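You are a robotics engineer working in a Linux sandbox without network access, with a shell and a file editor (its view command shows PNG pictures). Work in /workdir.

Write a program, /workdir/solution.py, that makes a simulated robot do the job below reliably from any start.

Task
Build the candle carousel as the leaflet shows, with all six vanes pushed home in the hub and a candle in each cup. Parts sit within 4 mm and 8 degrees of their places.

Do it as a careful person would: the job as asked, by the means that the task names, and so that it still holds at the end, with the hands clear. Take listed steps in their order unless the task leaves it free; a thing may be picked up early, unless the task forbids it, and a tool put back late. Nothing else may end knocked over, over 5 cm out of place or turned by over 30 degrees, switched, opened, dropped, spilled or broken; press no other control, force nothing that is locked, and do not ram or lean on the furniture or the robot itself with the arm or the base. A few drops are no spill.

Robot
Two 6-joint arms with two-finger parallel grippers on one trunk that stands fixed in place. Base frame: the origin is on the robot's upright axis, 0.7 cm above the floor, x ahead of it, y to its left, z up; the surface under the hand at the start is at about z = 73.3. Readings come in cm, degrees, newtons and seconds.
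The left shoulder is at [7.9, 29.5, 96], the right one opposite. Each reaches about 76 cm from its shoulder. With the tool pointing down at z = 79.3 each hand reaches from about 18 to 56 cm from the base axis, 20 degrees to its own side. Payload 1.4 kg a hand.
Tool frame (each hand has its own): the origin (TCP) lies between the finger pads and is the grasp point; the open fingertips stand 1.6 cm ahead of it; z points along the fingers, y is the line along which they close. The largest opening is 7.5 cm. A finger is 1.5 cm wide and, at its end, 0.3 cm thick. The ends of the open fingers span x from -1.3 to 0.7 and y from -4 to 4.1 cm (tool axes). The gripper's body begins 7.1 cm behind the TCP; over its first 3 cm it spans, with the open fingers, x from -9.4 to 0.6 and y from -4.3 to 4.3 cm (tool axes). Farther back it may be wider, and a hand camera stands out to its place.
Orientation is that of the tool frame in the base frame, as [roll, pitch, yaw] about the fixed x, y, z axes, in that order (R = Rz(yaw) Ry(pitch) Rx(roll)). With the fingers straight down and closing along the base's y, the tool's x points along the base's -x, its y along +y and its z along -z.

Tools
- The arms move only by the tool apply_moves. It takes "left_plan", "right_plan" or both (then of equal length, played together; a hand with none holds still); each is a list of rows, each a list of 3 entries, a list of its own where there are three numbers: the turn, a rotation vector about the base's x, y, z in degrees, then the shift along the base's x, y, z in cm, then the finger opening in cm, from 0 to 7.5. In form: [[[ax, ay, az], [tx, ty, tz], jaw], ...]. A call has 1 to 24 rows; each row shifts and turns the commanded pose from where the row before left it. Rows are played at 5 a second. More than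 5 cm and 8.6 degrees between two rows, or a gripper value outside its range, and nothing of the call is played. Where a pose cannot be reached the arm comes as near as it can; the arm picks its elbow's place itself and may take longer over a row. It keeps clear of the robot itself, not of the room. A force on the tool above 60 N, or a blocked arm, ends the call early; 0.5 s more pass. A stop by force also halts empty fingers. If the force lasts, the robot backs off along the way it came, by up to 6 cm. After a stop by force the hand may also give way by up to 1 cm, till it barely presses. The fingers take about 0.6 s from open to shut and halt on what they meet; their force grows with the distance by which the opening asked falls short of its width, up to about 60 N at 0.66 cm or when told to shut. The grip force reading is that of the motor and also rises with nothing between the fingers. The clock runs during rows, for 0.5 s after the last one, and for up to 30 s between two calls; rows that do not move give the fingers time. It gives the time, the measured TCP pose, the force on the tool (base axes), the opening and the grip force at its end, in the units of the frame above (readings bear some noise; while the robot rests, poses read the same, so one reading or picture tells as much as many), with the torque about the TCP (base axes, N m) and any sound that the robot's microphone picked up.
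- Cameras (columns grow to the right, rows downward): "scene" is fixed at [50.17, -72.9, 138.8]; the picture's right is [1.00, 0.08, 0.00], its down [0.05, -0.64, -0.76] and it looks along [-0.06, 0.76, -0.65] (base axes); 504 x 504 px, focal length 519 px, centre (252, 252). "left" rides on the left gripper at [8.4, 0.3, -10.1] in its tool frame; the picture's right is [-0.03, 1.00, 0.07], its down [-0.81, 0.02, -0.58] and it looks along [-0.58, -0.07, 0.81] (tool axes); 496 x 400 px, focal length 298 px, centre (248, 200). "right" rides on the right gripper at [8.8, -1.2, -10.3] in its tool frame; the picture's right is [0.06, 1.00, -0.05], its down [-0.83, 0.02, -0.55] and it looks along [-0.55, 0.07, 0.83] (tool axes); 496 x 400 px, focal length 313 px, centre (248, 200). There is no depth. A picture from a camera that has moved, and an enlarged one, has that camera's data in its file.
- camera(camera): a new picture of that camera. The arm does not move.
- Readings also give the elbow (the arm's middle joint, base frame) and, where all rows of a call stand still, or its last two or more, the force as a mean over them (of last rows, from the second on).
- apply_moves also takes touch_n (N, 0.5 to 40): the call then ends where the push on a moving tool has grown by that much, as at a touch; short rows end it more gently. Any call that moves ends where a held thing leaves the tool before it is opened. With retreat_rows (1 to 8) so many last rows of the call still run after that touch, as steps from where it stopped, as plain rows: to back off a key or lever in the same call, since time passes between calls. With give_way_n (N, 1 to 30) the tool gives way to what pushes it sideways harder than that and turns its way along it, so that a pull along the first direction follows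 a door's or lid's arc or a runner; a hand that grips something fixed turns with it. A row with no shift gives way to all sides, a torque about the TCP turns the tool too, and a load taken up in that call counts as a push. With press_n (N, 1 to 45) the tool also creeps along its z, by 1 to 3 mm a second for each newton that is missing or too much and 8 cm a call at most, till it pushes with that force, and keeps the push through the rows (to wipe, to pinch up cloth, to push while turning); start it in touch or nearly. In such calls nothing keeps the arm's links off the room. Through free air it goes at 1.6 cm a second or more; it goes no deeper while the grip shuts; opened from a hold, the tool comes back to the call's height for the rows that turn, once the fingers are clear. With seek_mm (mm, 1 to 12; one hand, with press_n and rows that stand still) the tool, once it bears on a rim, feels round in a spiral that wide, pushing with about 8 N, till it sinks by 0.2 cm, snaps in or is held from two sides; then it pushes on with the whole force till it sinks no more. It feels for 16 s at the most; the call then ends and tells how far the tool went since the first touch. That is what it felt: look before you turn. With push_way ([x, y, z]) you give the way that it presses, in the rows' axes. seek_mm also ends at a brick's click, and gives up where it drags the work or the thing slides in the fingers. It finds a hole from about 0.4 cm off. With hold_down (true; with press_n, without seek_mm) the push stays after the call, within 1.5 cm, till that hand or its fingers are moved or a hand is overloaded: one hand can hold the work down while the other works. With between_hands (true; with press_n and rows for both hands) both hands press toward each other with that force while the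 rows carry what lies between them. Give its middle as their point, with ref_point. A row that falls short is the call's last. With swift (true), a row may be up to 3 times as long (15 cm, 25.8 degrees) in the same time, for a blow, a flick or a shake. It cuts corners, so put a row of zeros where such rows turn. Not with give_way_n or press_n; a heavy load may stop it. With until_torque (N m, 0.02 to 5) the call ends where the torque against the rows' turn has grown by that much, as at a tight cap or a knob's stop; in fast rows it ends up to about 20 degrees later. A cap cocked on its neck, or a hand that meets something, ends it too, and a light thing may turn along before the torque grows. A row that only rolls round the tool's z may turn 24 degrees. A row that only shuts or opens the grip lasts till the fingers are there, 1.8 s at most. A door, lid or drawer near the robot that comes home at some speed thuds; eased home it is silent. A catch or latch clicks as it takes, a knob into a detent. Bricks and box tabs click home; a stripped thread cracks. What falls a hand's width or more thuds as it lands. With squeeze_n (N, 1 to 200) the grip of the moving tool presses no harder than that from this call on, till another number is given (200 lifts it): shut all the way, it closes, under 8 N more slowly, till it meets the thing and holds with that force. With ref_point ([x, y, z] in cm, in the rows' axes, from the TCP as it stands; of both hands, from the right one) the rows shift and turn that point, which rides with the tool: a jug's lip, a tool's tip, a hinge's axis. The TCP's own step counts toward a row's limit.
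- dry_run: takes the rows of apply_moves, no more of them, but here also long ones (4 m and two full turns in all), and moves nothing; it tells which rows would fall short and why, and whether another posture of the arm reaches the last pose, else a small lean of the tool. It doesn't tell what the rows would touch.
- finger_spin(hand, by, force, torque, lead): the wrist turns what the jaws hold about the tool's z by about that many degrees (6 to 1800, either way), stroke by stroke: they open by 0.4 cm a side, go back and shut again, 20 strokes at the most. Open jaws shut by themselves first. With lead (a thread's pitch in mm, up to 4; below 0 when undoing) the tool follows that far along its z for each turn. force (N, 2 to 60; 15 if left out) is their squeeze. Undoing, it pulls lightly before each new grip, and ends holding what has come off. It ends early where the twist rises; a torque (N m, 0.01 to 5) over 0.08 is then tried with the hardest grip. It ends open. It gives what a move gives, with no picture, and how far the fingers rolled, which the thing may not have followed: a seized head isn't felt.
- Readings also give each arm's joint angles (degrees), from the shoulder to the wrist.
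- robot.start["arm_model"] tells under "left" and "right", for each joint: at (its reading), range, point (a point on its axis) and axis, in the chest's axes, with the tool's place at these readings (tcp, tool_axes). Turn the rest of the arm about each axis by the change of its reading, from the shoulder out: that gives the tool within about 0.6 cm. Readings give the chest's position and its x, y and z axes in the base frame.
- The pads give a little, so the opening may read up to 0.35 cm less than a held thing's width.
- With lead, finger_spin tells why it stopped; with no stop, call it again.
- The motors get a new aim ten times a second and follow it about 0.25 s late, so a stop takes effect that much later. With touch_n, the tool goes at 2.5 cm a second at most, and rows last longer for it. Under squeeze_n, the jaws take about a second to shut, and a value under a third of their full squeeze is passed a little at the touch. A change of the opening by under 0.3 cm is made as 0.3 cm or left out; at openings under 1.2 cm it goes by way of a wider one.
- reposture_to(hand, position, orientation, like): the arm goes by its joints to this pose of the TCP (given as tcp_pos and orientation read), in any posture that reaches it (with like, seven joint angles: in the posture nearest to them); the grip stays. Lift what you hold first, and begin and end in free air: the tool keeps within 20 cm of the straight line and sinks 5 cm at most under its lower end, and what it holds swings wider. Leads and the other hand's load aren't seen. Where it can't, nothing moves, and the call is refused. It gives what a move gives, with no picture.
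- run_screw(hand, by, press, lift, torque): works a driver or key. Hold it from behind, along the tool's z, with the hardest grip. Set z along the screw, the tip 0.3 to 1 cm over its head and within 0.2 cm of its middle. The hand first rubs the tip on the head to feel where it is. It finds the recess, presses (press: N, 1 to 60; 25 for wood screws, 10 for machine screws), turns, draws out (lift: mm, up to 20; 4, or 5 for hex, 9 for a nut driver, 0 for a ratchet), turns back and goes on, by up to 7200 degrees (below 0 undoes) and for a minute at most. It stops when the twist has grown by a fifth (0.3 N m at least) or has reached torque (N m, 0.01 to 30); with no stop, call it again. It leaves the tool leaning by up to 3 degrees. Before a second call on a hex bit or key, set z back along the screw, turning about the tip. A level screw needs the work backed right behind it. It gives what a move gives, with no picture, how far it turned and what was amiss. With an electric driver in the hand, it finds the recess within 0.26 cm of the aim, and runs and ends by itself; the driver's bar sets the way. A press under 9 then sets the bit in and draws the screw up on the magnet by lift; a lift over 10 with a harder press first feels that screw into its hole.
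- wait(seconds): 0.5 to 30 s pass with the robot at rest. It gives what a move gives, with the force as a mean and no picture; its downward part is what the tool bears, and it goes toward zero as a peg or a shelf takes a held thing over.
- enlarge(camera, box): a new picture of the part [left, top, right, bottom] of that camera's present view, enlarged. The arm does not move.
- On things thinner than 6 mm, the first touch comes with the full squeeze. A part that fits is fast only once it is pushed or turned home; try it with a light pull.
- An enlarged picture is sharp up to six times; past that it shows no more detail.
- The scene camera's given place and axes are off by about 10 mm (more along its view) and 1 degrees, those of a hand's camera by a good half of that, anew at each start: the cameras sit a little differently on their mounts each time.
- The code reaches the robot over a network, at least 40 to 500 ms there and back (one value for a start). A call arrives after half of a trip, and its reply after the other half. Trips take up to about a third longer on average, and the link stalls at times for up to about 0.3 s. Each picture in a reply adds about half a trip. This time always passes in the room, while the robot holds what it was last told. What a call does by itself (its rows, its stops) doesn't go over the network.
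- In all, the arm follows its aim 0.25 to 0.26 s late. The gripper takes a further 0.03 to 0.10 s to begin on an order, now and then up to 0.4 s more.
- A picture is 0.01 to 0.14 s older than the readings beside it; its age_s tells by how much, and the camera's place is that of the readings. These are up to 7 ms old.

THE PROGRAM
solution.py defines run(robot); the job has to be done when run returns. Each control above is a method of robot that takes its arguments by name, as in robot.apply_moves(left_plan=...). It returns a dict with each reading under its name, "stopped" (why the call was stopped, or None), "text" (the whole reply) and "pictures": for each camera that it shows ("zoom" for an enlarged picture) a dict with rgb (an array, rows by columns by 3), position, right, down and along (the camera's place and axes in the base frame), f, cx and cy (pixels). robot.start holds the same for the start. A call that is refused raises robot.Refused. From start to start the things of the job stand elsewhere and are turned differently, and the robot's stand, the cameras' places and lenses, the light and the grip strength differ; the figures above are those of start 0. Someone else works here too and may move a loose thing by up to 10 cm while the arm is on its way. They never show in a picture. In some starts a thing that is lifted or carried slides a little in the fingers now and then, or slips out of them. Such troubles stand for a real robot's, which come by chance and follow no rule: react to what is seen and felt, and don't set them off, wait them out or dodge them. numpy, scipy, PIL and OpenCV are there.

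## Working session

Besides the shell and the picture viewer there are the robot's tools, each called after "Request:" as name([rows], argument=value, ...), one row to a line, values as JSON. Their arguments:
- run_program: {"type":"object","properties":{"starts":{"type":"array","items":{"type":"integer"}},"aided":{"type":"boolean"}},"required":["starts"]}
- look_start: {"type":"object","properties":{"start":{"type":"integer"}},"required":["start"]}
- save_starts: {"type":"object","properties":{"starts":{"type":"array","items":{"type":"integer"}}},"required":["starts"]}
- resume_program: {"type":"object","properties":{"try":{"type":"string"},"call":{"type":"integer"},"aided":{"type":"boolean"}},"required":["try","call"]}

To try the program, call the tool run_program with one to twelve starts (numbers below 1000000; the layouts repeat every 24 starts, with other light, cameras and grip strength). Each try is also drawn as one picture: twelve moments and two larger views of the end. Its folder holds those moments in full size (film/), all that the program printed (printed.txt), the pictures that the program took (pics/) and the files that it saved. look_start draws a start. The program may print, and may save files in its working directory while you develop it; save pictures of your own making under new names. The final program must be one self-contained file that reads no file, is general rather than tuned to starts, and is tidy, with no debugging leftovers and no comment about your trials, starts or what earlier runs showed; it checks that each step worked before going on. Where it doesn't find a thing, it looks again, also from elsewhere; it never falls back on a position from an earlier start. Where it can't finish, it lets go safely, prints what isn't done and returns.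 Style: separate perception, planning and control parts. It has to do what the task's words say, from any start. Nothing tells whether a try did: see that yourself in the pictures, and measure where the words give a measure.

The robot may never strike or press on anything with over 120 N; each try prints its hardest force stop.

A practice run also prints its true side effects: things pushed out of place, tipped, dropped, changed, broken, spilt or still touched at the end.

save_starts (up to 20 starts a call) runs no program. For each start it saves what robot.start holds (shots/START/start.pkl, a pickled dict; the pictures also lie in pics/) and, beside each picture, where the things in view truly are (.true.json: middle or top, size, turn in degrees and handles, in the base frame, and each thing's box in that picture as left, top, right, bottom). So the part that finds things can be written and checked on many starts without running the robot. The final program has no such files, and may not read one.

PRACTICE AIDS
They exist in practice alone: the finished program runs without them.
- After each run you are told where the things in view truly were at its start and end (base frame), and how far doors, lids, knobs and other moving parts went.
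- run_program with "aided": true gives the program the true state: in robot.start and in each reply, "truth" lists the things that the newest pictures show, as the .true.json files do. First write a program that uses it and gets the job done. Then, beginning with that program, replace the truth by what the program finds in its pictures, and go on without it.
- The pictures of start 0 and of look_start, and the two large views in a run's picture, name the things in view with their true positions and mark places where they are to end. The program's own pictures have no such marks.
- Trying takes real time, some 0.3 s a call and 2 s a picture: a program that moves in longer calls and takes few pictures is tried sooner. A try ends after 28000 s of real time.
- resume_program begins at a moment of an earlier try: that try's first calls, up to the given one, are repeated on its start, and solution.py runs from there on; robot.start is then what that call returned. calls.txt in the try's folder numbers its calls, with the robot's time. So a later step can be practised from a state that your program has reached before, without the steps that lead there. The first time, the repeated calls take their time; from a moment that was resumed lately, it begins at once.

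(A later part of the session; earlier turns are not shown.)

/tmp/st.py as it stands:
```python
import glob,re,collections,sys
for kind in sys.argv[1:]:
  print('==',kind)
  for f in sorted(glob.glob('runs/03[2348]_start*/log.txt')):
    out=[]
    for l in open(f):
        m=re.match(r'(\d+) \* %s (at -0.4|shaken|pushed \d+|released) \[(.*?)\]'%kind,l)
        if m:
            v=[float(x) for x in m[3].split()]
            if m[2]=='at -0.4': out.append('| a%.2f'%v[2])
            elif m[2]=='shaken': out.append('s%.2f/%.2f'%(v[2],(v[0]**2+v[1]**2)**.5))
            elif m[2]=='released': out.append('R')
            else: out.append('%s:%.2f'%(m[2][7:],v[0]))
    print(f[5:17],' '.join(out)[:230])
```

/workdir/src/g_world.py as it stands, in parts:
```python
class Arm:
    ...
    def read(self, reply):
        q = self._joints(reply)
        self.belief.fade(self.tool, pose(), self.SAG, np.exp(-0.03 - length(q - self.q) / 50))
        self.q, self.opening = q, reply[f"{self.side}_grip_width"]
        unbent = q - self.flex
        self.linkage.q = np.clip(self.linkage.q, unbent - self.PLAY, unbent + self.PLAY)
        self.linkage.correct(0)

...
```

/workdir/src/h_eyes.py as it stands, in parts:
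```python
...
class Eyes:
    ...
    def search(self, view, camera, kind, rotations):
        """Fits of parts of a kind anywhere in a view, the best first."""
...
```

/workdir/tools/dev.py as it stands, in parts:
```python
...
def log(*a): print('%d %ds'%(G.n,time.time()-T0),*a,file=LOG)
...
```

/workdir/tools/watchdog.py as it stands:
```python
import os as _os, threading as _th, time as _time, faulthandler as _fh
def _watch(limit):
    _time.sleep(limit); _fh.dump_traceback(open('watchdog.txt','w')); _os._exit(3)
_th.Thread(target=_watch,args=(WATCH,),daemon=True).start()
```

```bash
cd /workdir; cat src/h_eyes.py src/f_belief.py
```

```text
def turns(yaws, *tilts):
    return [rot(yaw * Z) @ rot(tilt) for yaw in yaws for tilt in tilts or [0 * Z]]


@dataclass
class Looks:
    """How to search for a kind of part: a point of it, its paint there, and how it may lie."""
    count: int
    least: float
    anchor: tuple
    paint: int
    usual: list
    fallen: list


LOOKS = {
    "base": Looks(1, 0.6, (0, 0, PLATE_TOP), PLAIN, turns(range(-180, 0, 6)), []),
    "turntable": Looks(1, 0.6, (0, -2.8, 1.5), WHITE, turns(range(0, 360, 25)),
                       turns(range(0, 360, 8), 104 * X, -104 * X)),
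    "post": Looks(2, 0.6, (0, 0, 8), RED, turns([0]), turns(range(0, 180, 5), 90 * Y)),
    "hub": Looks(1, 0.7, (1.7, 0, 1.8), RED, turns(range(0, 360, 50)),
                 turns(range(0, 360, 15), -90 * Y, -133 * Y)),
    "bridge": Looks(1, 0.7, (3, 0, 0.6), GREEN, turns(np.arange(0, 360, 8)),
                    turns(np.arange(0, 360, 8), 90 * X)),
    "vane": Looks(6, 0.66, (8, 0, 0), WOOD, turns(range(0, 360, 8), -5 * X, -35 * X), []),
    "candle": Looks(4, 0.8, (0, 0, 2.8), WAX, turns([0]), turns(range(0, 360, 15), 90 * Y)),
}
TABLE_HEIGHT = 73.3  # as told; only the first guess for the cameras
WORK_AREA = block((16, 76), (-58, 66), (TABLE_HEIGHT, TABLE_HEIGHT + 15))
FIT_NOISE = np.diag([0.015, 0.015, 0.05, 0.25, 0.25, 0.15, 0.002])**2


def surroundings(points, margin):
    return np.vstack([points + margin * way for way in (X, -X, Y, -Y, Z, -Z)])


class Eyes:
    """Takes pictures and brings what they show into the world's estimate."""

    def __init__(self, robot, world):
        self.robot, self.world = robot, world
        self.lenses = {name: View(picture) for name, picture in robot.start["pictures"].items()}

    def _enlarged(self, camera, corner, size):
        box = [int(v) for v in (*corner, *(corner + size))]
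        return self.robot.enlarge(camera=camera.kind, box=box)["pictures"]["zoom"]

    def _frame(self, camera, points):
        """Corner and size of the part of a camera's picture that holds the points."""
        lens = self.lenses[camera.kind]
        pixels = np.clip(lens.pixels(apply(inverse(camera.pose), points)), 0, lens.size)
        size = 2 * np.round(lens.size / 2 * np.clip((np.ptp(pixels, axis=0) / lens.size).max(),
                                                    1 / 6, 1))
        corner = np.round((pixels.min(0) + pixels.max(0) - size) / 2)
        return np.clip(corner, 0, lens.size - size), size

    def snap(self, camera, points=None):
        """A picture of all that a camera sees, or enlarged on some points of the room."""
        whole = np.zeros(2), self.lenses[camera.kind].size
        return View(self._enlarged(camera, *(whole if points is None
                                             else self._frame(camera, points))))

    def panorama(self):
        """The fixed camera's view of the work area, joined from four enlarged pictures."""
        camera = self.world.overview
        corner, size = self._frame(camera, WORK_AREA)
        tiles = [[self._enlarged(camera, corner + size / 2 * (column, row), size / 2)
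                  for column in range(2)] for row in range(2)]
        rgb = np.vstack([np.hstack([tile["rgb"] for tile in row]) for row in tiles])
        return View({**tiles[0][0], "rgb": rgb})

    def cover(self, camera, target=None):
        """A test of which points before a camera are hidden by anything but the target."""
        world, into_camera = self.world, inverse(camera.pose)
        frames = world.parts + [arm.tool for arm in world.arms]
        bodies = [(*world.model(frame), into_camera @ frame.pose,
                   0.02 if frame.kind != "tool" else 0.1 if frame is camera.parent else 0.25)
                  for frame in frames if frame is not target]
        arms = [arm.balls(arm.q, arm.opening) for arm in world.arms if camera is not arm.camera]
        balls = np.vstack([np.c_[apply(into_camera, centres), radii][radii > 3]
                           for centres, radii in arms])

        def behind(points, centres, radii):
            along = np.clip(unit(points) @ centres.T, 0, length(points)[:, None])
            return length(along[..., None] * unit(points)[:, None] - centres) < radii

        def hidden(points):
            covered = behind(points, balls[:, :3], balls[:, 3]).any(1)
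            for shape, scale, place, grow in bodies:
                middle = apply(place, [scale * shape.middle])
                near = ~covered & behind(points, middle, scale * shape.radius + grow)[:, 0]
                if near.any():
                    inward = inverse(place)
                    covered[near] = shape.hides(apply(inward, points[near]) / scale,
                                                inward[:3, 3] / scale, grow)
            return covered

        return hidden

    def _matcher(self, view, camera, part):
        shape, scale = self.world.model(part)
        relative, spread = self.world.belief.relation(part, camera)
        return Matcher(view, shape, relative, scale, spread, self.cover(camera, part))

    def _fit(self, view, camera, part):
        fit = self._matcher(view, camera, part).best()
        if fit is None or fit.support >= 25 or part.parent is camera.parent:
            return fit
        return fit if part.parent and part.parent.kind == "tool" and fit.merit > 0.75 else None

    def _accept(self, camera, part, fit):
        self.world.belief.absorb(part, camera, fit.information, fit.pull, FIT_NOISE)

    def match(self, view, camera, part, strays=False, least=0.5):
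        """True if the view shows the part, False if it should but doesn't, None if it can't."""
        fit = self._fit(view, camera, part)
        if fit is None:
            return None
        doubtful = fit.merit < (0.7 if fit.support > 40 else 0.55) or fit.surprise > 22
        if strays and doubtful and self.regain(view, camera, part, [part.pose],
                                               max(fit.merit + 0.12, 0.66)):
            return True
        if fit.merit > least:
            self._accept(camera, part, fit)
            return True
        return False if fit.merit <= 0.5 else None

    def regain(self, view, camera, part, places, least=0.62, doubt=None):
        """Seek a part about other poses in the room, and keep the best one if it is convincing.
        For a held part, which is mostly hidden, the earlier poses are favoured."""
        belief, held = self.world.belief, part.parent.kind == "tool"
        if doubt is None:
            doubt = (0.7, 0.7, 0.7, 8, 8, 8) if held else resting_doubt(part.kind)
        spread, best = belief.spread, (None, part.local, belief.spread)
        for place in places:
            if least < (0.92 if held else 1):
                part.local, belief.spread = inverse(part.parent.pose) @ place, spread.copy()
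                belief.loosen(part, doubt, apply(part.local, SHAPES[part.kind].middle))
                fit = self._fit(view, camera, part)
                if fit and fit.credit > least:
                    least, best = fit.credit + 0.07 * held, (fit, part.local, belief.spread)
        fit, part.local, belief.spread = best
        if fit:
            self._accept(camera, part, fit)
        return fit is not None

    def look(self, camera, *parts, margin=1.5, least=0.5):
        """Take one picture of the parts and tell for each whether it was seen."""
        shown = [self.world.points(part, self._matcher(self.lenses[camera.kind], camera, part)
                                   .visible(np.zeros(7), 100)[0]) for part in parts]
        if max(map(len, shown)) < 12:
            return [None] * len(parts)
        view = self.snap(camera, surroundings(np.vstack(shown), margin))
        unfixed = camera.parent, self.world.board, *self.world.of_kind("turntable")
        return [self.match(view, camera, part, part.parent in unfixed, least) for part in parts]

    def locate_camera(self, arm, views):
        """Find how the camera sits on the hand, from views of the fingers at several openings."""
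        belief = self.world.belief

        def matcher(view, opening):
            relative, spread = belief.relation(arm.tool, arm.camera)
            return Matcher(view, hand_shape(opening), relative, 1.0, spread)

        shifts = block(*[np.arange(-2.7, 2.7, 0.14)] * 3)
        shifts = shifts[length(shifts) < 2.8]
        score = sum(matcher(view.halved, opening).scores(shifts) for view, opening in views)
        belief.fade(arm.camera, arm.camera.local @ shift(*-shifts[score.argmax()]),
                    (0.3, 0.3, 0.3, 0.5, 0.5, 0.5))
        for view, opening in views:
            fit = matcher(view, opening).best()
            if fit and fit.merit > 0.5:
                self._accept(arm.camera, arm.tool, fit)

    def guesses(self, view, camera, kind, rotations, hidden):
        """Poses in the room at which the view roughly shows such a part, the likeliest first."""
        world, looks, shape = self.world, LOOKS[kind], SHAPES[kind]
        eye, axes, scale = camera.pose[:3, 3], camera.pose[:3, :3], world.scale
        floor = world.board.pose[2, 3] if world.board else TABLE_HEIGHT + BOARD_THICKNESS
        rays = view.rays(view.seeds(looks.paint, 1 + (kind in ("base", "vane")), 5)) @ axes.T
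        rays, found = rays[unit(rays)[:, 2] < -0.3], []

        @lru_cache
        def cells(height):
            spots = eye + rays * (height - eye[2]) / rays[:, 2:]
            spots = spots[np.all((spots > WORK_AREA[0]) & (spots < WORK_AREA[-1]), 1)]
            spots = spots[~hidden((spots - eye) @ axes)] if len(spots) else spots
            cell = np.round(spots[:, :2] / (0.3 * (eye[2] - floor))) @ (1, 1000)
            return [spots[cell == key] for key in np.unique(cell)]

        for rotation in rotations:
            anchor = scale * rotation @ looks.anchor
            height = floor + anchor[2] - scale * (shape.corners @ rotation[2]).min()
            for spots in cells(round(height, 1)):
                guess = inverse(camera.pose) @ pose(rotation, spots.mean(0) - anchor)
                score = Matcher(view, shape, guess, scale, np.eye(7)).scores(
                    (spots - spots.mean(0)) @ axes)
                for _ in range(min(looks.count, 3) if len(rotations) > 1 else 8):
                    best = score.argmax()
                    found.append((score[best], pose(rotation, spots[best] - anchor)))
                    score[length(spots - spots[best]) < 1.5] = 0
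        return [place for score, place in sorted(found, key=lambda f: -f[0]) if score > 0.1]

    def search(self, view, camera, kind, rotations):
        """Fits of parts of a kind anywhere in a view, the best first."""
        world, shape = self.world, SHAPES[kind]
        hidden = self.cover(camera, world.base)
        root = np.zeros((7, 7))
        root[:6, :6] = carry(np.zeros(3), camera.pose[:3, :3].T) * resting_doubt(kind)
        root[6, 6] = np.sqrt(world.belief.spread[0, 0])
        tried, fits = [], []
        for place in self.guesses(view.halved, camera, kind, rotations, hidden):
            middle = apply(place, shape.middle)
            if len(tried) < 6 + 4 * LOOKS[kind].count and sum(
                    length(middle - other) < 1.5 for other in tried) < 2:
                tried.append(middle)
                matcher = Matcher(view, shape, inverse(camera.pose) @ place, world.scale,
                                  root @ root.T, hidden)
                fits += filter(None, [matcher.refine(np.zeros(7), (5, 3, 3))])
        fits = sorted((fit for fit in fits if fit.credit > LOOKS[kind].least),
                      key=lambda fit: -fit.credit)
        middles = np.array([apply(fit.relative, shape.middle) for fit in fits])
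        return [fit for i, fit in enumerate(fits) if np.all(length(middles[:i] - middles[i]) > 1)]

    def missing(self):
        return [kind for kind in LOOKS if len(self.world.of_kind(kind)) < LOOKS[kind].count]

    def discover(self, view, camera):
        """Add to the world those missing parts that a view shows."""
        world = self.world
        for fallen, (kind, looks) in itertools.product((False, True), LOOKS.items()):
            if kind not in self.missing() or not (world.board or kind == "base"):
                continue
            for fit in self.search(view, camera, kind, looks.fallen if fallen else looks.usual):
                if kind in self.missing() and self._unexplained(camera, kind, fit):
                    part = self._enter(kind, camera.pose @ fit.relative)
                    self.match(view, camera, part)
                    self.vet(camera, part)

    def review(self, camera, seek=True):
        """Check the loose parts against all that a camera sees, and seek the missing ones there."""
        world = self.world
        view = self.panorama() if camera is world.overview else self.snap(camera)
        for part in world.of_kind("base") + world.loose():
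            if self.match(view, camera, part) is False:
                self.vet(camera, part)
        if seek:
            self.discover(view, camera)
        if world.board:
            self.match(view, camera, world.board)

    def vet(self, camera, part):
        """Forget a loose part unless an enlarged picture bears it out, either way round."""
        world, middle = self.world, self.world.middle(part)
        view = self.snap(camera, surroundings(world.points(part, SHAPES[part.kind].corners), 1.5))
        if part is world.base:
            self.match(view, camera, part)
        elif not self.regain(view, camera, part, [part.pose, turn(180 * Z, middle) @ part.pose],
                             LOOKS[part.kind].least) or world.rules_out(part):
            world.forget(part)

    def find_in_hand(self, arm, part, camera):
        """Whether a camera sees the part in an arm's fingers, be it swung round in them."""
        swings = sorted(range(-90, 91, 15), key=abs)
        places = [part.pose @ turn(angle * X) for angle in swings[:9] if part.kind == "vane"]
        places += [arm.tool.pose @ turn(angle * Y, arm.grasp.pinch) @ part.local
                   for angle in swings]
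        places += [part.pose @ shift(*step) for step in surroundings(np.zeros(3), 1.8)]
        return self.regain(self.snap(camera), camera, part, places)

    def find_turns(self, view, camera):
        """Find how far the turntable and the hub with its vanes have turned in the carousel."""
        world = self.world
        for kind, most in (("turntable", 60), ("hub", 30)):
            for part in [part for part in world.of_kind(kind) if part.parent in world.parts]:
                places = [part.pose @ turn(angle * Z) for angle in range(-most, most, 10)]
                self.regain(view, camera, part, places, doubt=(0.1, 0.1, 0.1, 0.5, 0.5, 6))
        vanes = [vane for vane in world.of_kind("vane") if vane.parent.kind == "hub"]
        if vanes:
            hub = vanes[0].parent

            def merit(local):
                hub.local = local
                fits = [self._fit(view, camera, vane) for vane in vanes]
                return sum(fit.merit if fit else 0.5 for fit in fits)

            hub.local = max([hub.local @ turn(angle * Z) for angle in range(0, 360, 60)], key=merit)

    def find_board(self):
        """Follow the board, with all that lies on it, if it has slid on the table."""
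        world, view = self.world, self.snap(self.world.overview, WORK_AREA)
        if self.match(view, world.overview, world.board) is False:
            spread = world.belief.spread.copy()
            world.belief.loosen(world.board, (1.5, 1.5, 0, 0, 0, 1.5))
            if not self.match(view, world.overview, world.board, least=0.65):
                world.belief.spread = spread

    def find_base(self, camera):
        """Whether a camera sees the base, be it in another place with all that it carries."""
        world, base = self.world, self.world.base
        seen = self.look(camera, base)[0]
        if seen is not False:
            return seen
        view = self.snap(camera, world.points(base, block((-23, 23), (-23, 23), (0, 12))))
        shifts = block(*[np.arange(-12, 12, 0.3)] * 2, (0,))
        shifts = shifts[length(shifts) < 12]
        local, axes, found = base.local, camera.pose[:3, :3], []
        for yaw in range(-60, 61, 4):
            base.local = local @ turn(yaw * Z)
            score = sum(self._matcher(view.halved, camera, part).scores(shifts @ axes)
                        for part in world.parts if base in (part, part.parent))
            found.append((score.max(), shift(*shifts[score.argmax()]) @ base.pose))
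        base.local = local
        found.sort(key=lambda each: -each[0])
        places = [place for score, place in found[:5] if score > 0.8 * found[0][0]]
        return self.regain(view, camera, base, places, doubt=(0.7, 0.7, 0, 0, 0, 6))

    def _unexplained(self, camera, kind, fit):
        """Whether a fit lies on pixels that no known part accounts for."""
        shape = SHAPES[kind]
        inner = self.world.scale * (shape.middle + 0.8 * (shape.cloud[::3] - shape.middle))
        return self.cover(camera, self.world.base)(2 * apply(fit.relative, inner)).mean() < 0.6

    def _enter(self, kind, place):
        world = self.world
        doubt = resting_doubt(kind)
        if world.board is None:
            level_place = pose(rot(heading(place[:3, 0]) * Z), place[:3, 3])
            world.board = world.belief.add(Frame("board", None, level_place),
                                           (5, 5, 1.5, 0.1, 0.1, 5))
            doubt = (0.3, 0.3, 0.01, 0.01, 0.01, 1)
        part = Frame(kind, world.board, inverse(world.board.pose) @ place)
        world.parts.append(world.belief.add(part, doubt))
        if kind == "base":
            world.base = part
        return part


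def resting_doubt(kind):
    """How far the pose of a part that lies about may be from a rough guess."""
    tilt = {"vane": 12, "bridge": 8, "base": 0.1}.get(kind, 2)
    return np.array([0.7, 0.7, 0.7, tilt, tilt, 6])


class Frame:
    """A camera, a tool or a part, placed in its parent's frame."""

    def __init__(self, kind, parent, local):
        self.kind, self.parent, self.local = kind, parent, local
        self.slot = None
        self.astray = False

    @property
    def pose(self):
        return self.parent.pose @ self.local if self.parent else self.local

    def slopes(self):
        """The nudge of the local pose for each of this frame's unknowns."""
        return np.eye(6)

    def correct(self, step):
        self.local = nudge(self.local, step)


class Linkage(Frame):
    """An arm's end; its unknowns are the offsets of the joints' readings."""

    def __init__(self, parent, kinematics, q):
        super().__init__("linkage", parent, kinematics.forward(q))
        self.kinematics, self.q, self.offsets = kinematics, q, np.zeros(6)

    def slopes(self):
        return self.kinematics.jacobian(self.q + self.offsets)

    def correct(self, step):
        self.offsets = self.offsets + step
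        self.local = self.kinematics.forward(self.q + self.offsets)


class Belief:
    """A Kalman filter over the kit's size and the poses of all frames."""

    def __init__(self):
        self.scale = 1.0
        self.spread = np.array([[0.03**2]])
        self.frames = []

    def add(self, frame, doubt):
        frame.slot = slice(len(self.spread), len(self.spread) + 6)
        self.spread = np.pad(self.spread, (0, 6))
        self.frames.append(frame)
        self.loosen(frame, doubt)
        return frame

    def remove(self, frame):
        self.spread = np.delete(np.delete(self.spread, frame.slot, 0), frame.slot, 1)
        self.frames.remove(frame)
        for i, each in enumerate(self.frames):
            each.slot = slice(1 + 6 * i, 7 + 6 * i)

    def loosen(self, frame, doubt, about=None):
        """Add doubt in the parent's axes, for shifts and for turns about a point of the parent."""
        root = carry(np.zeros(3) if about is None else frame.local[:3, 3] - about) * doubt
        self.spread[frame.slot, frame.slot] += root @ root.T

    def fade(self, frame, local, doubt, keep=0.0):
        """Draw a frame toward the given local pose, keeping a share of what was known."""
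        frame.local = between(local, frame.local, keep)
        self.spread[frame.slot] *= keep
        self.spread[:, frame.slot] *= keep
        self.loosen(frame, np.sqrt(1 - keep**2) * np.array(doubt))

    def slopes(self, frame, seen_from):
        """Slopes, against all unknowns, of a frame's nudge in another's axes and of the size."""
        slopes = np.zeros((7, len(self.spread)))
        slopes[6, 0] = frame.kind != "tool"
        point, axes = frame.pose[:3, 3], seen_from.pose[:3, :3]
        for link, sign in ((frame, 1), (seen_from, -1)):
            while link:
                outer = link.parent.pose[:3, :3] if link.parent else np.eye(3)
                restate = carry((point - link.pose[:3, 3]) @ outer, axes.T @ outer)
                slopes[:6, link.slot] += sign * restate @ link.slopes()
                link = link.parent
        return slopes

    def relation(self, frame, seen_from):
        """A frame's pose in another frame, and the spread of that pose and of its size."""
        slopes = self.slopes(frame, seen_from)
        return inverse(seen_from.pose) @ frame.pose, slopes @ self.spread @ slopes.T

    def attach(self, frame, parent):
        """From now on the frame moves with the new parent."""
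        change = np.eye(len(self.spread))
        change[frame.slot] = self.slopes(frame, parent)[:6]
        self.spread = change @ self.spread @ change.T
        frame.local, frame.parent = inverse(parent.pose) @ frame.pose, parent

    def absorb(self, frame, seen_from, information, pull, noise=0):
        """Take in a finding on a frame's pose in another frame, given in information form;
        `noise` is the spread of further errors that the finding knows nothing of."""
        slopes = self.slopes(frame, seen_from)
        shared = self.spread @ slopes.T
        gain = shared @ np.linalg.inv(np.eye(7) + information @ (slopes @ shared + noise))
        step = gain @ pull
        spread = self.spread - gain @ information @ shared.T
        self.spread = (spread + spread.T) / 2
        self.scale += step[0]
        for each in self.frames:
            each.correct(step[each.slot])
```

```bash
cd /workdir; grep -m3 "hub shaken" runs/038_start485/log.txt; cat tools/lg.sh; sed -i "s/m=re.match(r'(\\\\d+) \\\\\* %s/m=re.match(r' *(\\\\d+) +\\\\* %s/" /tmp/st.py; sed -i 's/for l in open(f):/for l in open(f):\n        l=re.sub(" +"," ",l).strip()/' /tmp/st.py; python /tmp/st.py hub
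```

```text
672 1194s   * hub shaken [-0.07  0.12 -0.19  0.37 -0.25 -0.17] base [-0.23 -0.02] F [1.2, 0.4, 2.8] [-3.0, -2.8, -0.7]
690 1225s   * hub shaken [ 0.25  0.11 -0.22 -0.58  1.24 -0.44] base [-0.28 -0.  ] F [2.3, -0.4, 2.8] [-2.0, -2.4, -1.9]
709 1258s   * hub shaken [-0.13  0.05 -0.22 -0.53  0.32 -0.37] base [-0.33 -0.01] F [1.6, -0.3, 3.0] [2.3, 2.9, 3.7]
#!/bin/bash
# usage: lg.sh run from to [regex-exclude]   compact log between call numbers
awk -v a=$2 -v b=$3 '$1>=a && $1<=b' /workdir/runs/$1/log.txt | sed -E 's/^([0-9]+) [0-9]+s +/\1 /; s/ base \[[^]]*\] F.*//; s/ +/ /g; s/\[ /[/g; s/ \]/]/g; s/ err \[.*//' | grep -vE "${4:-^$}" | cut -c1-170
== hub
032_start0/l 
032_start11/ 
032_start12/ 
032_start17/ 
032_start18/ 
032_start19/ 
032_start20/ 
032_start21/ 
032_start22/ 
032_start23/ 
032_start4/l 
032_start7/l 
033_start1/l 
033_start10/ 
033_start18/ 
033_start2/l 
033_start20/ 
033_start22/ 
033_start23/ 
033_start3/l 
033_start5/l 
033_start6/l 
033_start8/l 
033_start9/l 
034_start240 
034_start244 
034_start247 
034_start251 
034_start252 
034_start253 
034_start254 
034_start255 
034_start256 
034_start257 
034_start258 
034_start259 
038_start485 
038_start488 
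038_start600 
038_start604 
038_start607 
038_start611 
038_start612 
038_start613 
038_start615 
038_start616 
038_start617 
038_start619 
```

```bash
cd /workdir; cat > tools/st.py <<'E'
import glob,re,collections,sys
for kind in sys.argv[2:]:
  print('==',kind)
  for f in sorted(glob.glob('runs/%s_start*/log.txt'%sys.argv[1])):
    out=[]
    for l in open(f):
        m=re.search(r'\* %s (at -0.4|shaken|pushed \d+|released) \[(.*?)\]'%kind,l)
        if m:
            v=[float(x) for x in m[2].split()]
            if m[1]=='at -0.4': out.append('| a%.2f'%v[2])
            elif m[1]=='shaken': out.append('s%.2f/%.2f'%(v[2],(v[0]**2+v[1]**2)**.5))
            elif m[1]=='released': out.append('R')
            else: out.append('%s:%.2f'%(m[1][7:],v[0]))
    print(f[5:17],' '.join(out)[:150])
E
python tools/st.py '03[2348]' hub
```

```text
== hub
032_start0/l | a-0.73 3:-0.02 9:0.00 R
032_start11/ | a-0.12 s-1.55/0.03 3:-0.02 9:-0.03 R
032_start12/ | a-0.28 3:-0.00 9:-0.03 R
032_start17/ | a-0.08 s-1.51/0.02 3:0.01 9:0.03 R
032_start18/ 
032_start19/ | a-0.35 3:0.02 9:0.05 R
032_start20/ 
032_start21/ | a-0.66 3:-0.04 9:-0.02 R
032_start22/ 
032_start23/ 
032_start4/l | a-0.15 s-1.14/0.05 3:-0.04 9:0.00 R
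032_start7/l | a-0.04 s-1.49/0.00 3:-0.02 9:-0.02 R
033_start1/l | a-0.43 3:0.03 9:0.05 R
033_start10/ | a-0.56 3:-0.01 9:-0.01 R
033_start18/ | a-0.70
033_start2/l | a-0.15 s-0.19/0.36 | a-0.12 s-0.17/0.25 | a-0.11 s-0.09/0.22 | a-0.38 3:-0.08 9:-0.04 R
033_start20/ | a-0.26 3:0.04 9:0.06 R
033_start22/ | a-0.84 3:0.02 9:0.04 R
033_start23/ | a-0.10 s-1.18/0.10 3:0.02 9:0.01 R
033_start3/l | a-0.40 3:0.01 9:0.03 R
033_start5/l | a-0.80 3:-0.01 9:-0.00 R
033_start6/l | a-0.01 s-0.02/0.68 | a-0.52 3:-0.04 9:-0.03 R
033_start8/l | a-0.08 s-1.83/0.01 3:-0.02 9:-0.00 R
033_start9/l | a-0.19 s-1.09/0.05 3:0.04 9:0.06 R
034_start240 | a-0.24 s-1.06/0.10 3:-0.00 9:-0.03 R
034_start244 | a-0.54 3:-0.01 9:0.01 R
034_start247 | a-0.50 3:0.01 9:0.05 R
034_start251 | a0.09 s-1.35/0.05 3:-0.03 9:0.02 R
034_start252 | a-0.21 s-1.29/0.03 3:0.03 9:0.04 R
034_start253 | a-0.27 3:-0.05 9:-0.06 R
034_start254 | a-0.37 3:0.05 9:0.06 R
034_start255 | a-0.52 3:-0.01 9:-0.01 R
034_start256 | a-0.78 3:-0.01 9:0.01 R
034_start257 | a-0.29 3:-0.03 9:-0.03 R
034_start258 | a-0.23 s-1.16/0.03 3:-0.02 9:-0.03 R
034_start259 | a-0.07 s-1.41/0.06 3:0.03 9:0.04 R
038_start485 | a-0.02 s-0.19/0.14 | a-0.23 s-0.22/0.27 | a-0.15 s-0.22/0.14 | a-0.14 s-0.24/0.27 | a-0.07 s-0.24/0.31 | a-0.11 s-0.24/0.12 | a-0.20 s-0.16/0.49 | a
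038_start488 | a-0.25 s-1.58/0.02 3:0.02 9:0.05 R
038_start600 | a-0.12 s-1.17/0.04 3:-0.01 9:0.03 R
038_start604 | a-0.14 s-1.02/0.05 3:-0.04 9:-0.04 R
038_start607 | a-0.32 3:0.05 9:0.06 R
038_start611 | a-0.45 3:-0.03 9:-0.04 R
038_start612 | a-0.15 s-0.93/0.02 3:-0.03 9:0.01 R
038_start613 | a-0.54 3:-0.06 9:-0.05 R
038_start615 
038_start616 | a0.03 s-1.46/0.22 3:-0.04 9:-0.01 R
038_start617 | a0.08 s0.06/0.24 | a-0.16 s-1.83/0.02 3:0.01 9:0.03 R
038_start619 
```

```bash
cd /workdir; cat > /tmp/st2.py <<'E'
import glob,re,collections,sys
import numpy as np
for kind in sys.argv[2:]:
  print('==',kind)
  S=[];A=[];P=collections.Counter();rounds=collections.Counter();rej=[]
  for f in sorted(glob.glob('runs/%s_start*/log.txt'%sys.argv[1])):
    last=None;n=0;seq=[]
    for l in open(f):
        m=re.search(r'\* %s (at -0.4|shaken|pushed \d+|released) \[(.*?)\]'%kind,l)
        if m:
            v=[float(x) for x in m[2].split()]
            if m[1]=='at -0.4':
                if last and last[0]=='s': rej.append((round(last[1],2),round(last[2],2)))
                last=('a',v[2],np.hypot(*v[:2]));n+=1;seq=[]
            elif m[1]=='shaken': last=('s',v[2],np.hypot(*v[:2]))
            elif m[1]=='released': P[' '.join(seq)]+=1;seq=[]
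            else:
                seq.append(m[1][7:]+(':%.1f'%v[0] if v[0]>=0.2 else ''))
                if last: (S if last[0]=='s' else A).append((round(last[1],2),round(last[2],2),v[0])); rounds[n]+=1
                last=None;n=0
  print('rounds',sorted(rounds.items()))
  print('shaken accepted n=%d shallow:'%len(S),[tuple(map(float,x)) for x in sorted(S) if x[0]>-0.45 or x[2]>0.6])
  print('direct n=%d bad:'%len(A),[tuple(map(float,x)) for x in A if x[2]>0.6])
  print('rejected',[tuple(map(float,x)) for x in sorted(rej)])
  print(P.most_common())
E
python /tmp/st2.py '03[2348]' turntable candle post bridge
```

```text
== turntable
rounds [(1, 48)]
shaken accepted n=17 shallow: [(-0.28, 0.38, 0.83)]
direct n=31 bad: []
rejected []
[('3 9', 48), ('3:0.8 9:1.1 14:1.5 20:1.1', 1)]
== candle
rounds [(1, 163), (2, 14), (3, 2), (5, 1)]
shaken accepted n=124 shallow: [(-0.42, 0.01, 0.29), (-0.42, 0.05, 0.05), (-0.41, 0.04, -0.09), (-0.41, 0.19, -0.0), (-0.39, 0.02, 0.49), (-0.39, 0.1, -0.06), (-0.38, 0.01, 0.69), (-0.38, 0.1, -0.05), (-0.37, 0.11, 0.18), (-0.36, 0.03, 0.33), (-0.36, 0.04, 0.41), (-0.36, 0.06, 0.31), (-0.36, 0.09, 0.56), (-0.35, 0.02, 0.05), (-0.35, 0.02, 0.38), (-0.35, 0.11, 0.06), (-0.33, 0.01, -0.07), (-0.33, 0.02, 0.26), (-0.33, 0.03, -0.05), (-0.33, 0.03, 0.2), (-0.33, 0.04, -0.01), (-0.33, 0.1, 0.66), (-0.32, 0.03, 0.4), (-0.32, 0.15, 0.53), (-0.31, 0.07, 0.15), (-0.3, 0.03, 0.38), (-0.3, 0.07, 0.03), (-0.3, 0.12, 0.68), (-0.29, 0.03, -0.02), (-0.29, 0.14, 0.27), (-0.27, 0.04, 0.49), (-0.27, 0.06, 0.43), (-0.27, 0.22, 0.74), (-0.26, 0.06, 0.51), (-0.26, 0.15, 0.07), (-0.24, 0.02, -0.1), (-0.24, 0.03, 0.47), (-0.22, 0.04, 0.04), (-0.22, 0.07, 0.87), (-0.21, 0.07, 0.74), (-0.21, 0.07, 0.77), (-0.2, 0.03, 0.69), (-0.19, 0.03, 0.45), (-0.19, 0.04, 0.49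)]
direct n=56 bad: [(-0.29, 0.16, 0.66)]
rejected [(-1.08, 0.56), (-0.23, 0.23), (-0.2, 0.11), (-0.19, 0.26), (-0.18, 0.23), (-0.12, 0.28), (-0.1, 0.11), (-0.07, 0.05), (-0.01, 0.05), (0.0, 0.32), (-0.0, 0.36), (0.0, 0.39), (0.01, 0.16), (0.01, 0.36), (0.01, 0.48), (0.02, 0.32), (0.02, 0.45), (0.02, 0.56), (0.03, 0.31), (0.03, 0.35), (0.08, 0.32), (0.43, 0.47)]
[('3 9', 137), ('3:0.5 9 14', 9), ('3:0.3 9 14', 8), ('3:0.4 9 14', 7), ('3:0.2 9 14', 4), ('3:0.7 9:0.5 14 20', 3), ('3:0.7 9 14', 2), ('3:0.9 9 14', 1), ('3:0.6 9 14', 1), ('3:0.8 9:0.4 14 20', 1), ('3:0.7 9:0.4 14:0.3 20:0.2 28:0.3', 1), ('3:0.2 9', 1), ('3:0.7 9:0.2 14 20', 1), ('3:0.5 9:0.4 14 20', 1), ('3 9:0.2', 1), ('3:0.3 9:0.2 14 20', 1)]
== post
rounds [(1, 80), (2, 2), (3, 2)]
shaken accepted n=49 shallow: [(-0.44, 0.02, -0.01)]
direct n=35 bad: [(-0.3, 0.08, 0.82)]
rejected [(-1.43, 5.79), (-0.61, 5.91), (-0.1, 0.12), (-0.03, 0.19), (-0.0, 0.44), (0.03, 0.45)]
[('3 9', 83), ('3:0.8 9:0.6 14 20', 1)]
== bridge
rounds [(2, 37), (3, 5)]
shaken accepted n=12 shallow: [(-0.3, 0.23, 1.05)]
direct n=30 bad: []
rejected [(-2.29, 0.12), (-1.95, 0.04), (-1.68, 0.23), (-1.58, 0.04), (-1.33, 0.06), (-1.28, 0.1), (-1.2, 0.21), (-1.17, 0.27), (-1.03, 0.08), (-0.95, 0.16), (-0.2, 0.26), (-0.08, 0.11), (-0.07, 0.27), (-0.07, 0.43), (0.05, 0.28)]
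[('3 9', 38), ('3 9:0.2 14:0.2 20:0.3 28', 1), ('3:1.1 9:0.9 14:0.8 20:0.7 28:0.7', 1), ('3:0.9 9:0.5 14 20', 1), ('3:0.2 9 14:0.3 20:0.2 28', 1), ('3 9:0.2', 1)]
```

```bash
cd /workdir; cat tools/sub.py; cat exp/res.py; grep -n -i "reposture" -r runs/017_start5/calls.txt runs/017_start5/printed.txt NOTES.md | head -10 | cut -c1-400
```

```text
def sub(p,a,b,n=1):
    p='/workdir/'+p; s=open(p).read(); assert a in s,(p,a); open(p,'w').write(s.replace(a,b) if n==0 else s.replace(a,b,n))
def cut(p,a,b,new):
    """replace from marker a up to (not including) marker b (None = end)"""
    p='/workdir/'+p; s=open(p).read(); i=s.index(a); k=len(s) if b is None else s.index(b,i); open(p,'w').write(s[:i]+new+s[k:])
CASES=[('034_start247',1174,2),('034_start259',1246,1),('034_start255',396,1),('034_start255',1329,1),('034_start251',390,1),('034_start240',290,1)]
def experiment(robot):
    t=robot.start['time_s']
    def when(c): return float(open('/workdir/runs/%s/calls.txt'%c[0]).read().split('\n')[c[1]-1].split()[1])
    run,call,n=min(CASES,key=lambda c:abs(when(c)-t)); print(run,call)
    j=begin(robot,(run,call)); done=0; bad=0
    for _ in range(8):
        try:
            if bad: j.take_stock(bad%3==0)
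            j.step(); done+=1; bad=0
            if done>=n: break
        except Trouble as e: print(e); bad+=1
    j.withdraw()
runs/017_start5/calls.txt:451:451 61.9 s reposture_to
runs/017_start5/calls.txt:453:453 65.1 s reposture_to
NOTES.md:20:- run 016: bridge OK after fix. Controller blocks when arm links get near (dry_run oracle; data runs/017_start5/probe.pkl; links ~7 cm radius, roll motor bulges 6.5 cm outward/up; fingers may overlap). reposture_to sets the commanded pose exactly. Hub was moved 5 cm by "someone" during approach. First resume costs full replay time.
```

```bash
cd /workdir; grep -h "TEXT" runs/03[2348]_start*/log.txt | sed -E 's/^[0-9]+ [0-9]+s +//; s/[0-9]+(\.[0-9]+)?/N/g' | sort | uniq -c | sort -rn | cut -c1-420 | head -20
```

```text
      9 TEXT dry left hand would fall short: row N, N (row N: the arm would meet the other arm; short by N cm and N degrees; no clear posture reaches the last pose from here; it does with the tool turned by [-N, -N, -N] degrees about the base axes)
      8 TEXT dry left hand would fall short: row N, N (row N: the arm can't take that pose from this posture; short by N cm and N degrees; another posture of the arm reaches the last pose)
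      6 TEXT dry right hand would fall short: row N, N, N (row N: the arm would meet the robot's body; short by N cm and N degrees; no clear posture reaches the last pose from here; it does with the tool turned by [-N, N, -N] degrees about the base axes)
      6 TEXT dry right hand would fall short: row N, N, N (row N: the arm would meet the robot's body; short by N cm and N degrees; no clear posture reaches the last pose from here)
      4 TEXT dry left hand would fall short: row N (row N: the arm can't take that pose from this posture; short by N cm and N degrees; no clear posture reaches the last pose from here; it does with the tool turned by [-N, -N, -N] degrees about the base axes)
      3 TEXT dry right hand would fall short: row N, N, N, N (row N: the arm would meet the robot's body; short by N cm and N degrees; no clear posture reaches the last pose from here)
      3 TEXT dry right hand would fall short: row N, N (row N: the arm would meet the robot's body; short by N cm and N degrees; no clear posture reaches the last pose from here; it does with the tool turned by [-N, N, -N] degrees about the base axes)
      3 TEXT dry right hand would fall short: row N, N (row N: the arm would meet the robot's body; short by N cm and N degrees; no clear posture reaches the last pose from here)
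      3 TEXT None ['left hand out of reach, approached as far as the arm can: row N (row N: the arm would meet the other arm; short by N cm and N degrees)']
      2 TEXT stopped in row N (right hand): the arm was blocked; the commanded pose is now the measured one ['stopped in row N (right hand): the arm was blocked; the commanded pose is now the measured one']
      2 TEXT stopped in row N (left hand): the arm was blocked; the commanded pose is now the measured one ['stopped in row N (left hand): the arm was blocked; the commanded pose is now the measured one']
      2 TEXT dry right hand would fall short: row N, N, N, N, N, N, N (row N: the arm would meet the robot's body; short by N cm and N degrees; another posture of the arm reaches the last pose)
      2 TEXT dry right hand would fall short: row N, N, N, N, N (row N: the arm would meet the robot's body; short by N cm and N degrees; no clear posture reaches the last pose from here)
      2 TEXT dry right hand would fall short: row N, N (row N: the arm would meet the robot's body; short by N cm and N degrees; no clear posture reaches the last pose from here; it does with the tool turned by [N, N, N] degrees about the base axes)
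      2 TEXT dry right hand would fall short: row N, N (row N: the arm would meet the robot's body; short by N cm and N degrees; no clear posture reaches the last pose from here; it does with the tool turned by [-N, N, N] degrees about the base axes)
      2 TEXT dry right hand would fall short: row N (row N: the arm would meet the robot's body; short by N cm and N degrees; no clear posture reaches the last pose from here; it does with the tool turned by [-N, N, N] degrees about the base axes)
      2 TEXT dry right hand would fall short: row N (row N: the arm would meet the robot's body; short by N cm and N degrees; another posture of the arm reaches the last pose)
      2 TEXT dry left hand would fall short: row N, N (row N: the arm would meet the other arm; short by N cm and N degrees; another posture of the arm reaches the last pose)
      2 TEXT dry left hand would fall short: row N, N (row N: the arm can't take that pose from this posture; short by N cm and N degrees; no clear posture reaches the last pose from here; it does with the tool turned by [-N, -N, N] degrees about the base axes)
      2 TEXT dry left hand would fall short: row N, N (row N: the arm can't take that pose from this posture; short by N cm and N degrees; no clear posture reaches the last pose from here; it does with the tool turned by [-N, -N, -N] degrees about the base axes)
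```

```bash
cd /workdir; cat > /tmp/st3.py <<'E'
import glob,re
for f in sorted(glob.glob('runs/0[23]*_start*/log.txt')):
    L=open(f).read().split('\n')
    for i,l in enumerate(L):
        if 'TEXT' in l and 'TEXT dry' not in l:
            print(f[5:17],re.sub(' +',' ',l)[:210])
            for side in ('left','right'):
                k=0
                for m in L[i:]:
                    if 'TEXT' in m and 'dry' not in m and m is not l: break
                    if 'glide '+side in m and 'err' in m:
                        print('      ',m.split()[0],side,re.sub(' +',' ',m[m.index('err'):])[:60]);k+=1
                        if k>=3: break
E
python /tmp/st3.py | tail -90; sed -n 1,200p tools/dev.py 2>/dev/null | head -5; cat tools/mk.sh
```

```text
       248 left err [-0.78 -1. -0.65 -0.21 3.21 0.59]
       251 left err [-0.69 -0.49 -0.17 -0.2 2.74 0.7 ]
       254 left err [-0.42 -1.06 1.02 -1.97 2.39 0.46]
       236 right err [-0.1 -2.28 1.27 -0.97 0.18 0.21]
       244 right err [-0.68 -0.47 -1.3 1.41 1.25 0.81]
032_start22/ 301 544s TEXT stopped in row 9 (left hand): the arm was blocked; the commanded pose is now the measured one ['stopped in row 9 (left hand): the arm was blocked; the commanded pose is now the measured one']
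       305 left err [-0.2 -3.05 0.85 -0.59 1.05 -0.66]
       313 left err [ 1.23 0.51 -6.34 3.9 -4.28 2.9 ]
       319 right err [-0.18 -1.92 2.2 -1.06 0.29 1.26]
       322 right err [ 0.18 -1.8 3.02 -0.85 -0.59 0.98]
       325 right err [ 0.14 -1.45 2.35 -2.24 -0.22 0.51]
032_start22/ 338 600s TEXT None ['right hand out of reach, approached as far as the arm can: row 1 (row 1: the arm is stretched; short by 1.9 cm and 5.0 degrees)']
       340 right err [ 0.22 -1.71 -1.88 0.81 -0.15 0.93]
       343 right err [ 0.09 -0.32 -1.56 -1.01 0.58 2.87]
       346 right err [-0.01 0.38 -2.15 -1.16 0.84 2.34]
032_start22/ 376 676s TEXT stopped in row 9 (right hand): the arm was blocked; the commanded pose is now the measured one ['stopped in row 9 (right hand): the arm was blocked; the commanded pose is now the measured one']
       387 left err [-3.82 0.74 -6.07 3.25 1.58 0.94]
       393 left err [-2.82 -0.36 -6.97 3.05 0.78 0.74]
       380 right err [-0.3 -2.95 2.01 -1.04 -0.06 0.98]
       391 right err [ 0.21 0.65 -6.08 2.94 -0.67 -2.15]
033_start2/l 1421 3693s TEXT stopped in row 8 (right hand): the held thing left the tool; the commanded pose is now the measured one ['stopped in row 8 (right hand): the held thing left the tool; the commanded pose is now t
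       1423 left err [-0.06 -0.3 -0.14 -1.92 -0.25 -0.96]
       1452 left err [-0.02 0.62 -1.5 1.99 -0.82 1.64]
       1461 left err [-0.09 0.43 -1.21 1.66 -0.98 1.18]
       1426 right err [-0.1 0.47 -0.28 -0.13 -0.07 -0.07]
       1431 right err [ 0.01 -0. 0.14 -0.13 0.03 -0.05]
       1434 right err [-0.17 0.07 -0.41 0.29 0.27 -0.28]
034_start255 126 213s TEXT stopped in row 8 (left hand): the held thing left the tool; the commanded pose is now the measured one ['stopped in row 8 (left hand): the held thing left the tool; the commanded pose is now the m
       129 left err [ 0.09 -0.37 -0.13 0.14 0.05 -0.07]
       138 left err [ 0.12 -0.21 -0.33 0.2 0.1 0.1 ]
       145 left err [-0.12 0.31 -0.45 0.04 0.27 -0.76]
       149 right err [-0.2 0.77 -0.48 0.51 0.1 0.04]
       154 right err [-0.11 0.25 -0.2 0.36 0.84 1.13]
       187 right err [ 0.16 -0.08 -1.22 1.32 -0.17 0.61]
034_start256 980 2104s TEXT None ["left hand out of reach, approached as far as the arm can: row 3 (row 3: the arm would meet the robot's body; short by 0.4 cm and 2.0 degrees)"]
       988 left err [-0.39 -0.34 -1.86 -0.07 1.53 1.85]
       1010 left err [-0.37 -0.51 -1.83 1.81 1.65 1.48]
       1014 left err [-0.25 -0.21 -0.72 1.12 0.9 1.74]
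       992 right err [ 0.05 -0.58 0.13 -0.19 -0.05 0.23]
       995 right err [-0.06 -0.14 0.19 -0.28 0.08 -0. ]
       998 right err [ 0. 0.13 0.16 -0.15 0.14 -0.13]
038_start485 1041 1844s TEXT stopped in row 7 (right hand): the force on the tool passed its limit at 78 N (the readings are from after the stop); the commanded pose is now the measured one ['stopped in row 7 (right hand): 
       1056 left err [-0.04 -0.48 0.01 0.46 -0.21 -0.02]
       1060 left err [-0.58 0.1 0.24 0.17 0.26 -0.03]
       1069 left err [-1.12 0.65 0.73 0.75 -0.18 0.23]
       1044 right err [-0.01 -0.12 -1.87 -1.52 -0.36 -0.51]
       1051 right err [-1.18 -1.07 2.68 -5.27 3.26 -3.51]
       1093 right err [-1.53 -1.85 1.46 -3.39 3.94 -2.26]
038_start485 1163 2102s TEXT None ['left hand out of reach, approached as far as the arm can: row 2 (row 2: the arm would meet the other arm; short by 0.4 cm and 0.0 degrees)']
       1170 left err [ 1.71 6.14 -9.88 2.45 -0.04 -1.03]
       1187 left err [ 6.57 -0.52 -3.97 4.07 -2.1 3.17]
       1205 left err [ 1.31 5.74 -8.58 1.55 0.16 -1.03]
       1172 right err [ 0.43 -1.21 -0.51 -1.31 -2.22 0.31]
       1174 right err [ 0.16 -0.41 1.14 -0.77 -1.96 -0.12]
       1177 right err [ 0.13 -0.83 0.1 0.1 -1.54 1.39]
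038_start485 1348 2464s TEXT None ['left hand out of reach, approached as far as the arm can: row 1 (row 1: the arm would meet the other arm; short by 1.3 cm and 2.0 degrees)']
       1350 left err [-0.09 -3.18 2.87 1.06 -0.31 0.38]
       1356 left err [ 5.18 0.57 2.94 3.57 -6. 9.94]
       1372 left err [ 2.48 -17.86 37.91 -27.98 -8.04 0.4 ]
       1362 right err [ 5.7 5.2 -6.33 3.51 -4.28 3.91]
       1369 right err [ 4.02 2.75 -4.96 5.34 -5.71 2.06]
       1390 right err [ 5.75 1.08 -4.17 4.93 -6.38 5.76]
038_start613 831 1553s TEXT None ['left hand out of reach, approached as far as the arm can: row 1 (row 1: the arm would meet the other arm; short by 2.3 cm and 5.0 degrees)']
       835 left err [ 0.04 -0.75 0.02 -0.17 0.5 -0.22]
       862 left err [ 6.94 5.11 0.17 -1.68 -8.41 3.01]
       895 left err [ 1.73 -3.04 1.45 7.56 -0.86 -2.83]
       844 right err [ 0.08 0.75 -0.16 0.64 -0.77 -0.07]
       846 right err [-0.03 1.33 0.87 -3.97 -1.45 0.16]
       849 right err [ 0.1 -0.19 -0.63 0.87 0.2 -0.01]
038_start613 1065 1954s TEXT None ["left hand out of reach, approached as far as the arm can: row 1 (row 1: the arm can't take that pose from this posture; short by 1.7 cm and 7.0 degrees)"]
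       1073 left err [ 0.66 -1.55 -2.89 2.73 -0.88 0.51]
       1077 left err [-0.05 -0.25 -2.2 0.68 0.34 -0.17]
       1086 left err [-0.78 0.66 -1.43 -5.66 1.63 -1. ]
       1070 right err [ 0.26 -0.13 0.2 -0.19 -0.03 0.5 ]
       1105 right err [ 2.32 -0.14 1.94 8.94 5.11 -6.25]
       1146 right err [ 0.33 0.05 0.41 -0.97 -0.31 0.69]
038_start613 1983 4170s TEXT None ['left hand out of reach, approached as far as the arm can: row 2 (row 2: joint 4, 6 at its end (1 is at the shoulder); short by 0.6 cm and 2.0 degrees)']
       1992 left err [ 0.26 -0.73 -2.21 -4.85 -0.42 1.04]
       1995 left err [-0.32 -1.44 -0.63 -5.23 -0.21 -1.07]
       1998 left err [-0.31 -0.12 -1.07 -6.89 -1.09 -0.95]
       2010 right err [-0.16 -0.05 -0.16 0.25 0.03 -0.03]
       2014 right err [ 0.16 -0.41 0.12 -0.08 0.06 0.14]
       2017 right err [ 0.06 -0.46 0.15 0.02 -0.02 -0.07]
038_start613 2052 4359s TEXT None ['left hand out of reach, approached as far as the arm can: row 1 (row 1: joint 4 at its end (1 is at the shoulder); short by 0.4 cm and 2.0 degrees)']
       2060 left err [-0.8 2.3 -2.97 2. 1.89 1.81]
       2064 left err [-0.37 0.41 -2.21 1.78 0.75 1.86]
       2068 left err [-0.42 0.24 -1.51 1.83 0.79 2.08]
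       2057 right err [-0.1 1. -1.1 0.75 0.19 -0.27]
       2084 right err [-0.27 -0.15 -0.2 -0.13 0.32 -0.41]
       2092 right err [ 0.11 0.35 0.32 -0.36 -0.17 0.45]
# dev harness: exec'd after the sources inside module 'sol'
import pickle, time, os, sys, traceback
np.set_printoptions(precision=2,suppress=True,linewidth=220)
def angle_between(a, b):
    return np.degrees(np.arccos(np.clip(np.sum(unit(a) * unit(b), -1), -1, 1)))
#!/bin/bash
# usage: mk.sh watchdog_seconds experiment.py  -> dev solution.py
cd /workdir; mkdir -p build; f=build/sol_$(date +%H%M%S).py
cat src/*.py tools/dev.py $2 > $f; python -m py_compile $f || exit 1
(echo "WATCH=$1"; cat tools/watchdog.py; cat <<F
import os,sys,types
os.environ['OMP_NUM_THREADS']=os.environ['OPENBLAS_NUM_THREADS']='1'
m=types.ModuleType('sol'); sys.modules['sol']=m
exec(compile($(python -c "print(repr(open('$f').read()))"),'/workdir/$f','exec'),m.__dict__)
run=m.devrun
F
) > solution.py
cp $f build/last.py
```

```bash
cd /workdir; ls runs/038_start613 | head -20; awk '$1>=826 && $1<=935' runs/038_start613/log.txt | grep -E "glide|TEXT|TROUBLE|grip|steer|TAKE" | sed -E 's/ +/ /g; s/\[ /[/g' | cut -c1-230; grep -n "def glide" -B3 -A12 tools/dev.py | head -60
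```

```text
calls.txt
ck
film
film.png
log.txt
o
pics
printed.txt
solution.py
826 1548s glide left 1 [32.03 -4.81 94.62] q [-54. 6. 113. 19. -15. 83.] err [-0.76 0.66 0.01 -3.66 -0.67 0.49]
831 1553s TEXT None ['left hand out of reach, approached as far as the arm can: row 1 (row 1: the arm would meet the other arm; short by 2.3 cm and 5.0 degrees)']
831 1553s TROUBLE the left arm was stopped on its way ['step', 'fit_vane', 'fetch', 'hand_over', '<lambda>', 'close_on', 'reach', '<lambda>', 'steer', 'play']
832 1553s TEXT dry left hand would fall short: row 1, 2 (row 1: the arm would meet the other arm; short by 1.5 cm and 1.0 degrees; another posture of the arm reaches the last pose)
833 1553s TEXT dry left hand would fall short: row 1, 2 (row 1: the arm would meet the other arm; short by 1.4 cm and 1.0 degrees; another posture of the arm reaches the last pose)
835 1555s glide left 1 [31.53 -4.12 95.07] q [-54. 4. 113. 22. -16. 84.] err [0.04 -0.75 0.02 -0.17 0.5 -0.22]
844 1591s glide right 4 [26.77 -11.89 79.66] q [27. 51. 89. 70. 20. 12.] err [0.08 0.75 -0.16 0.64 -0.77 -0.07]
846 1598s glide right 1 [26.34 -11.94 77.53] q [27. 56. 88. 69. 20. 12.] err [-0.03 1.33 0.87 -3.97 -1.45 0.16]
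847 1601s grip 2.65 2.7 0.0
849 1602s glide right 1 [29.36 -12.47 80.75] q [24. 56. 78. 79. 18. 10.] err [0.1 -0.19 -0.63 0.87 0.2 -0.01]
849 1602s TROUBLE there is no way to grasp a vane ['step', 'fit_vane', 'fetch']
851 1604s glide right 1 [31.17 -12.82 82.84] q [23. 57. 71. 85. 18. 9.] err [0.13 -0.27 -0.2 0.58 0.29 0.12]
858 1630s TAKE right vane [27.08 5.01 73.79] cost 4.6 tilt 11 yaw -262 [1.8 0. 0. ] [0.03 0. 1.49]
862 1644s glide left 2 [26.52 52.05 107.54] q [44. -6. 88. 70. 8. -2.] err [6.94 5.11 0.17 -1.68 -8.41 3.01]
866 1649s glide right 2 [25.31 8.45 79.52] q [68. 47. 81. 45. -9. -31.] err [-0.06 -0.21 -0.66 0.73 0.09 -0.01]
869 1651s glide right 1 [25.72 8.69 76.36] q [68. 52. 80. 42. -8. -31.] err [-0.08 -0.31 -0.19 0.53 0.08 -0.06]
870 1652s steer 0 True 0.9->0.9 [0.15 -0.09 0.31 -0.02 0.19 -0.16]
872 1653s glide right 1 [25.95 8.71 75.22] q [67. 53. 80. 40. -7. -31.] err [-0.12 0.08 -0.13 0.04 0.01 0.11]
881 1661s steer 9 True 1.3->0.8 [0.03 -0.05 -0.12 0.1 0.5 -0.31]
882 1662s steer 0 True 0.6->0.6 [0.07 -0.05 -0.04 0.14 0.53 -0.33]
883 1663s grip 0 1.04 36.4
885 1666s glide right 1 [25.98 8.54 78.3 ] q [67. 50. 78. 46. -8. -31.] err [-0.07 -0.61 0.25 -0.1 0. -0.02]
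890 1676s glide right 2 [35.9 -12.19 86.71] q [12. 40. 90. 64. 32. 47.] err [0.18 -0.61 0.31 -0.6 0.45 0.24]
891 1677s TAKE left vane [32.9 -9.71 88.12] cost 0.1 tilt 58 yaw -109 [9.4 0. 0. ] [-0.33 0. 0.56]
895 1689s glide left 2 [28.98 -6.26 95.2 ] q [-65. -2. 142. -31. 2. 64.] err [1.73 -3.04 1.45 7.56 -0.86 -2.83]
899 1695s glide left 1 [30.11 -8.08 93.9 ] q [-65. 6. 139. -35. 3. 64.] err [1.15 -1.97 1.77 5.69 -0.6 -3.53]
906 1704s steer 5 False 5.3->5.5 [-1.2 3.11 -1.48 -1.06 15.2 7.55]
908 1707s glide left 1 [31.26 -10.13 93.29] q [-65. 12. 136. -42. 3. 64.] err [0.58 -1.61 1.72 7.76 -0.06 -3.35]
913 1716s steer 5 False 24.2->15.5 [-0.62 1.19 -2.15 2.58 10.04 3.01]
922 1728s steer 5 False 23.4->19.6 [-0.82 1.53 -2.7 -2.38 10.81 3.55]
922 1728s TROUBLE the fingers do not get to the vane ['step', 'fit_vane', 'fetch', 'hand_over', '<lambda>', 'close_on', 'reach']
924 1731s glide left 1 [29.38 -6.72 95.31] q [-68. 6. 149. -56. 9. 71.] err [0.38 -3.39 2.17 5.41 0.41 -2.76]
931 1748s glide left 3 [30.22 24.04 104.53] q [-12. -28. 114. 57. -13. 35.] err [8.04 5.2 -0.63 3.49 -6.37 6.67]
935 1762s glide right 1 [36.12 -23.99 86.82] q [-6. 42. 88. 74. 27. 28.] err [0.04 -0.54 0.65 -0.28 0.15 0.34]
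```

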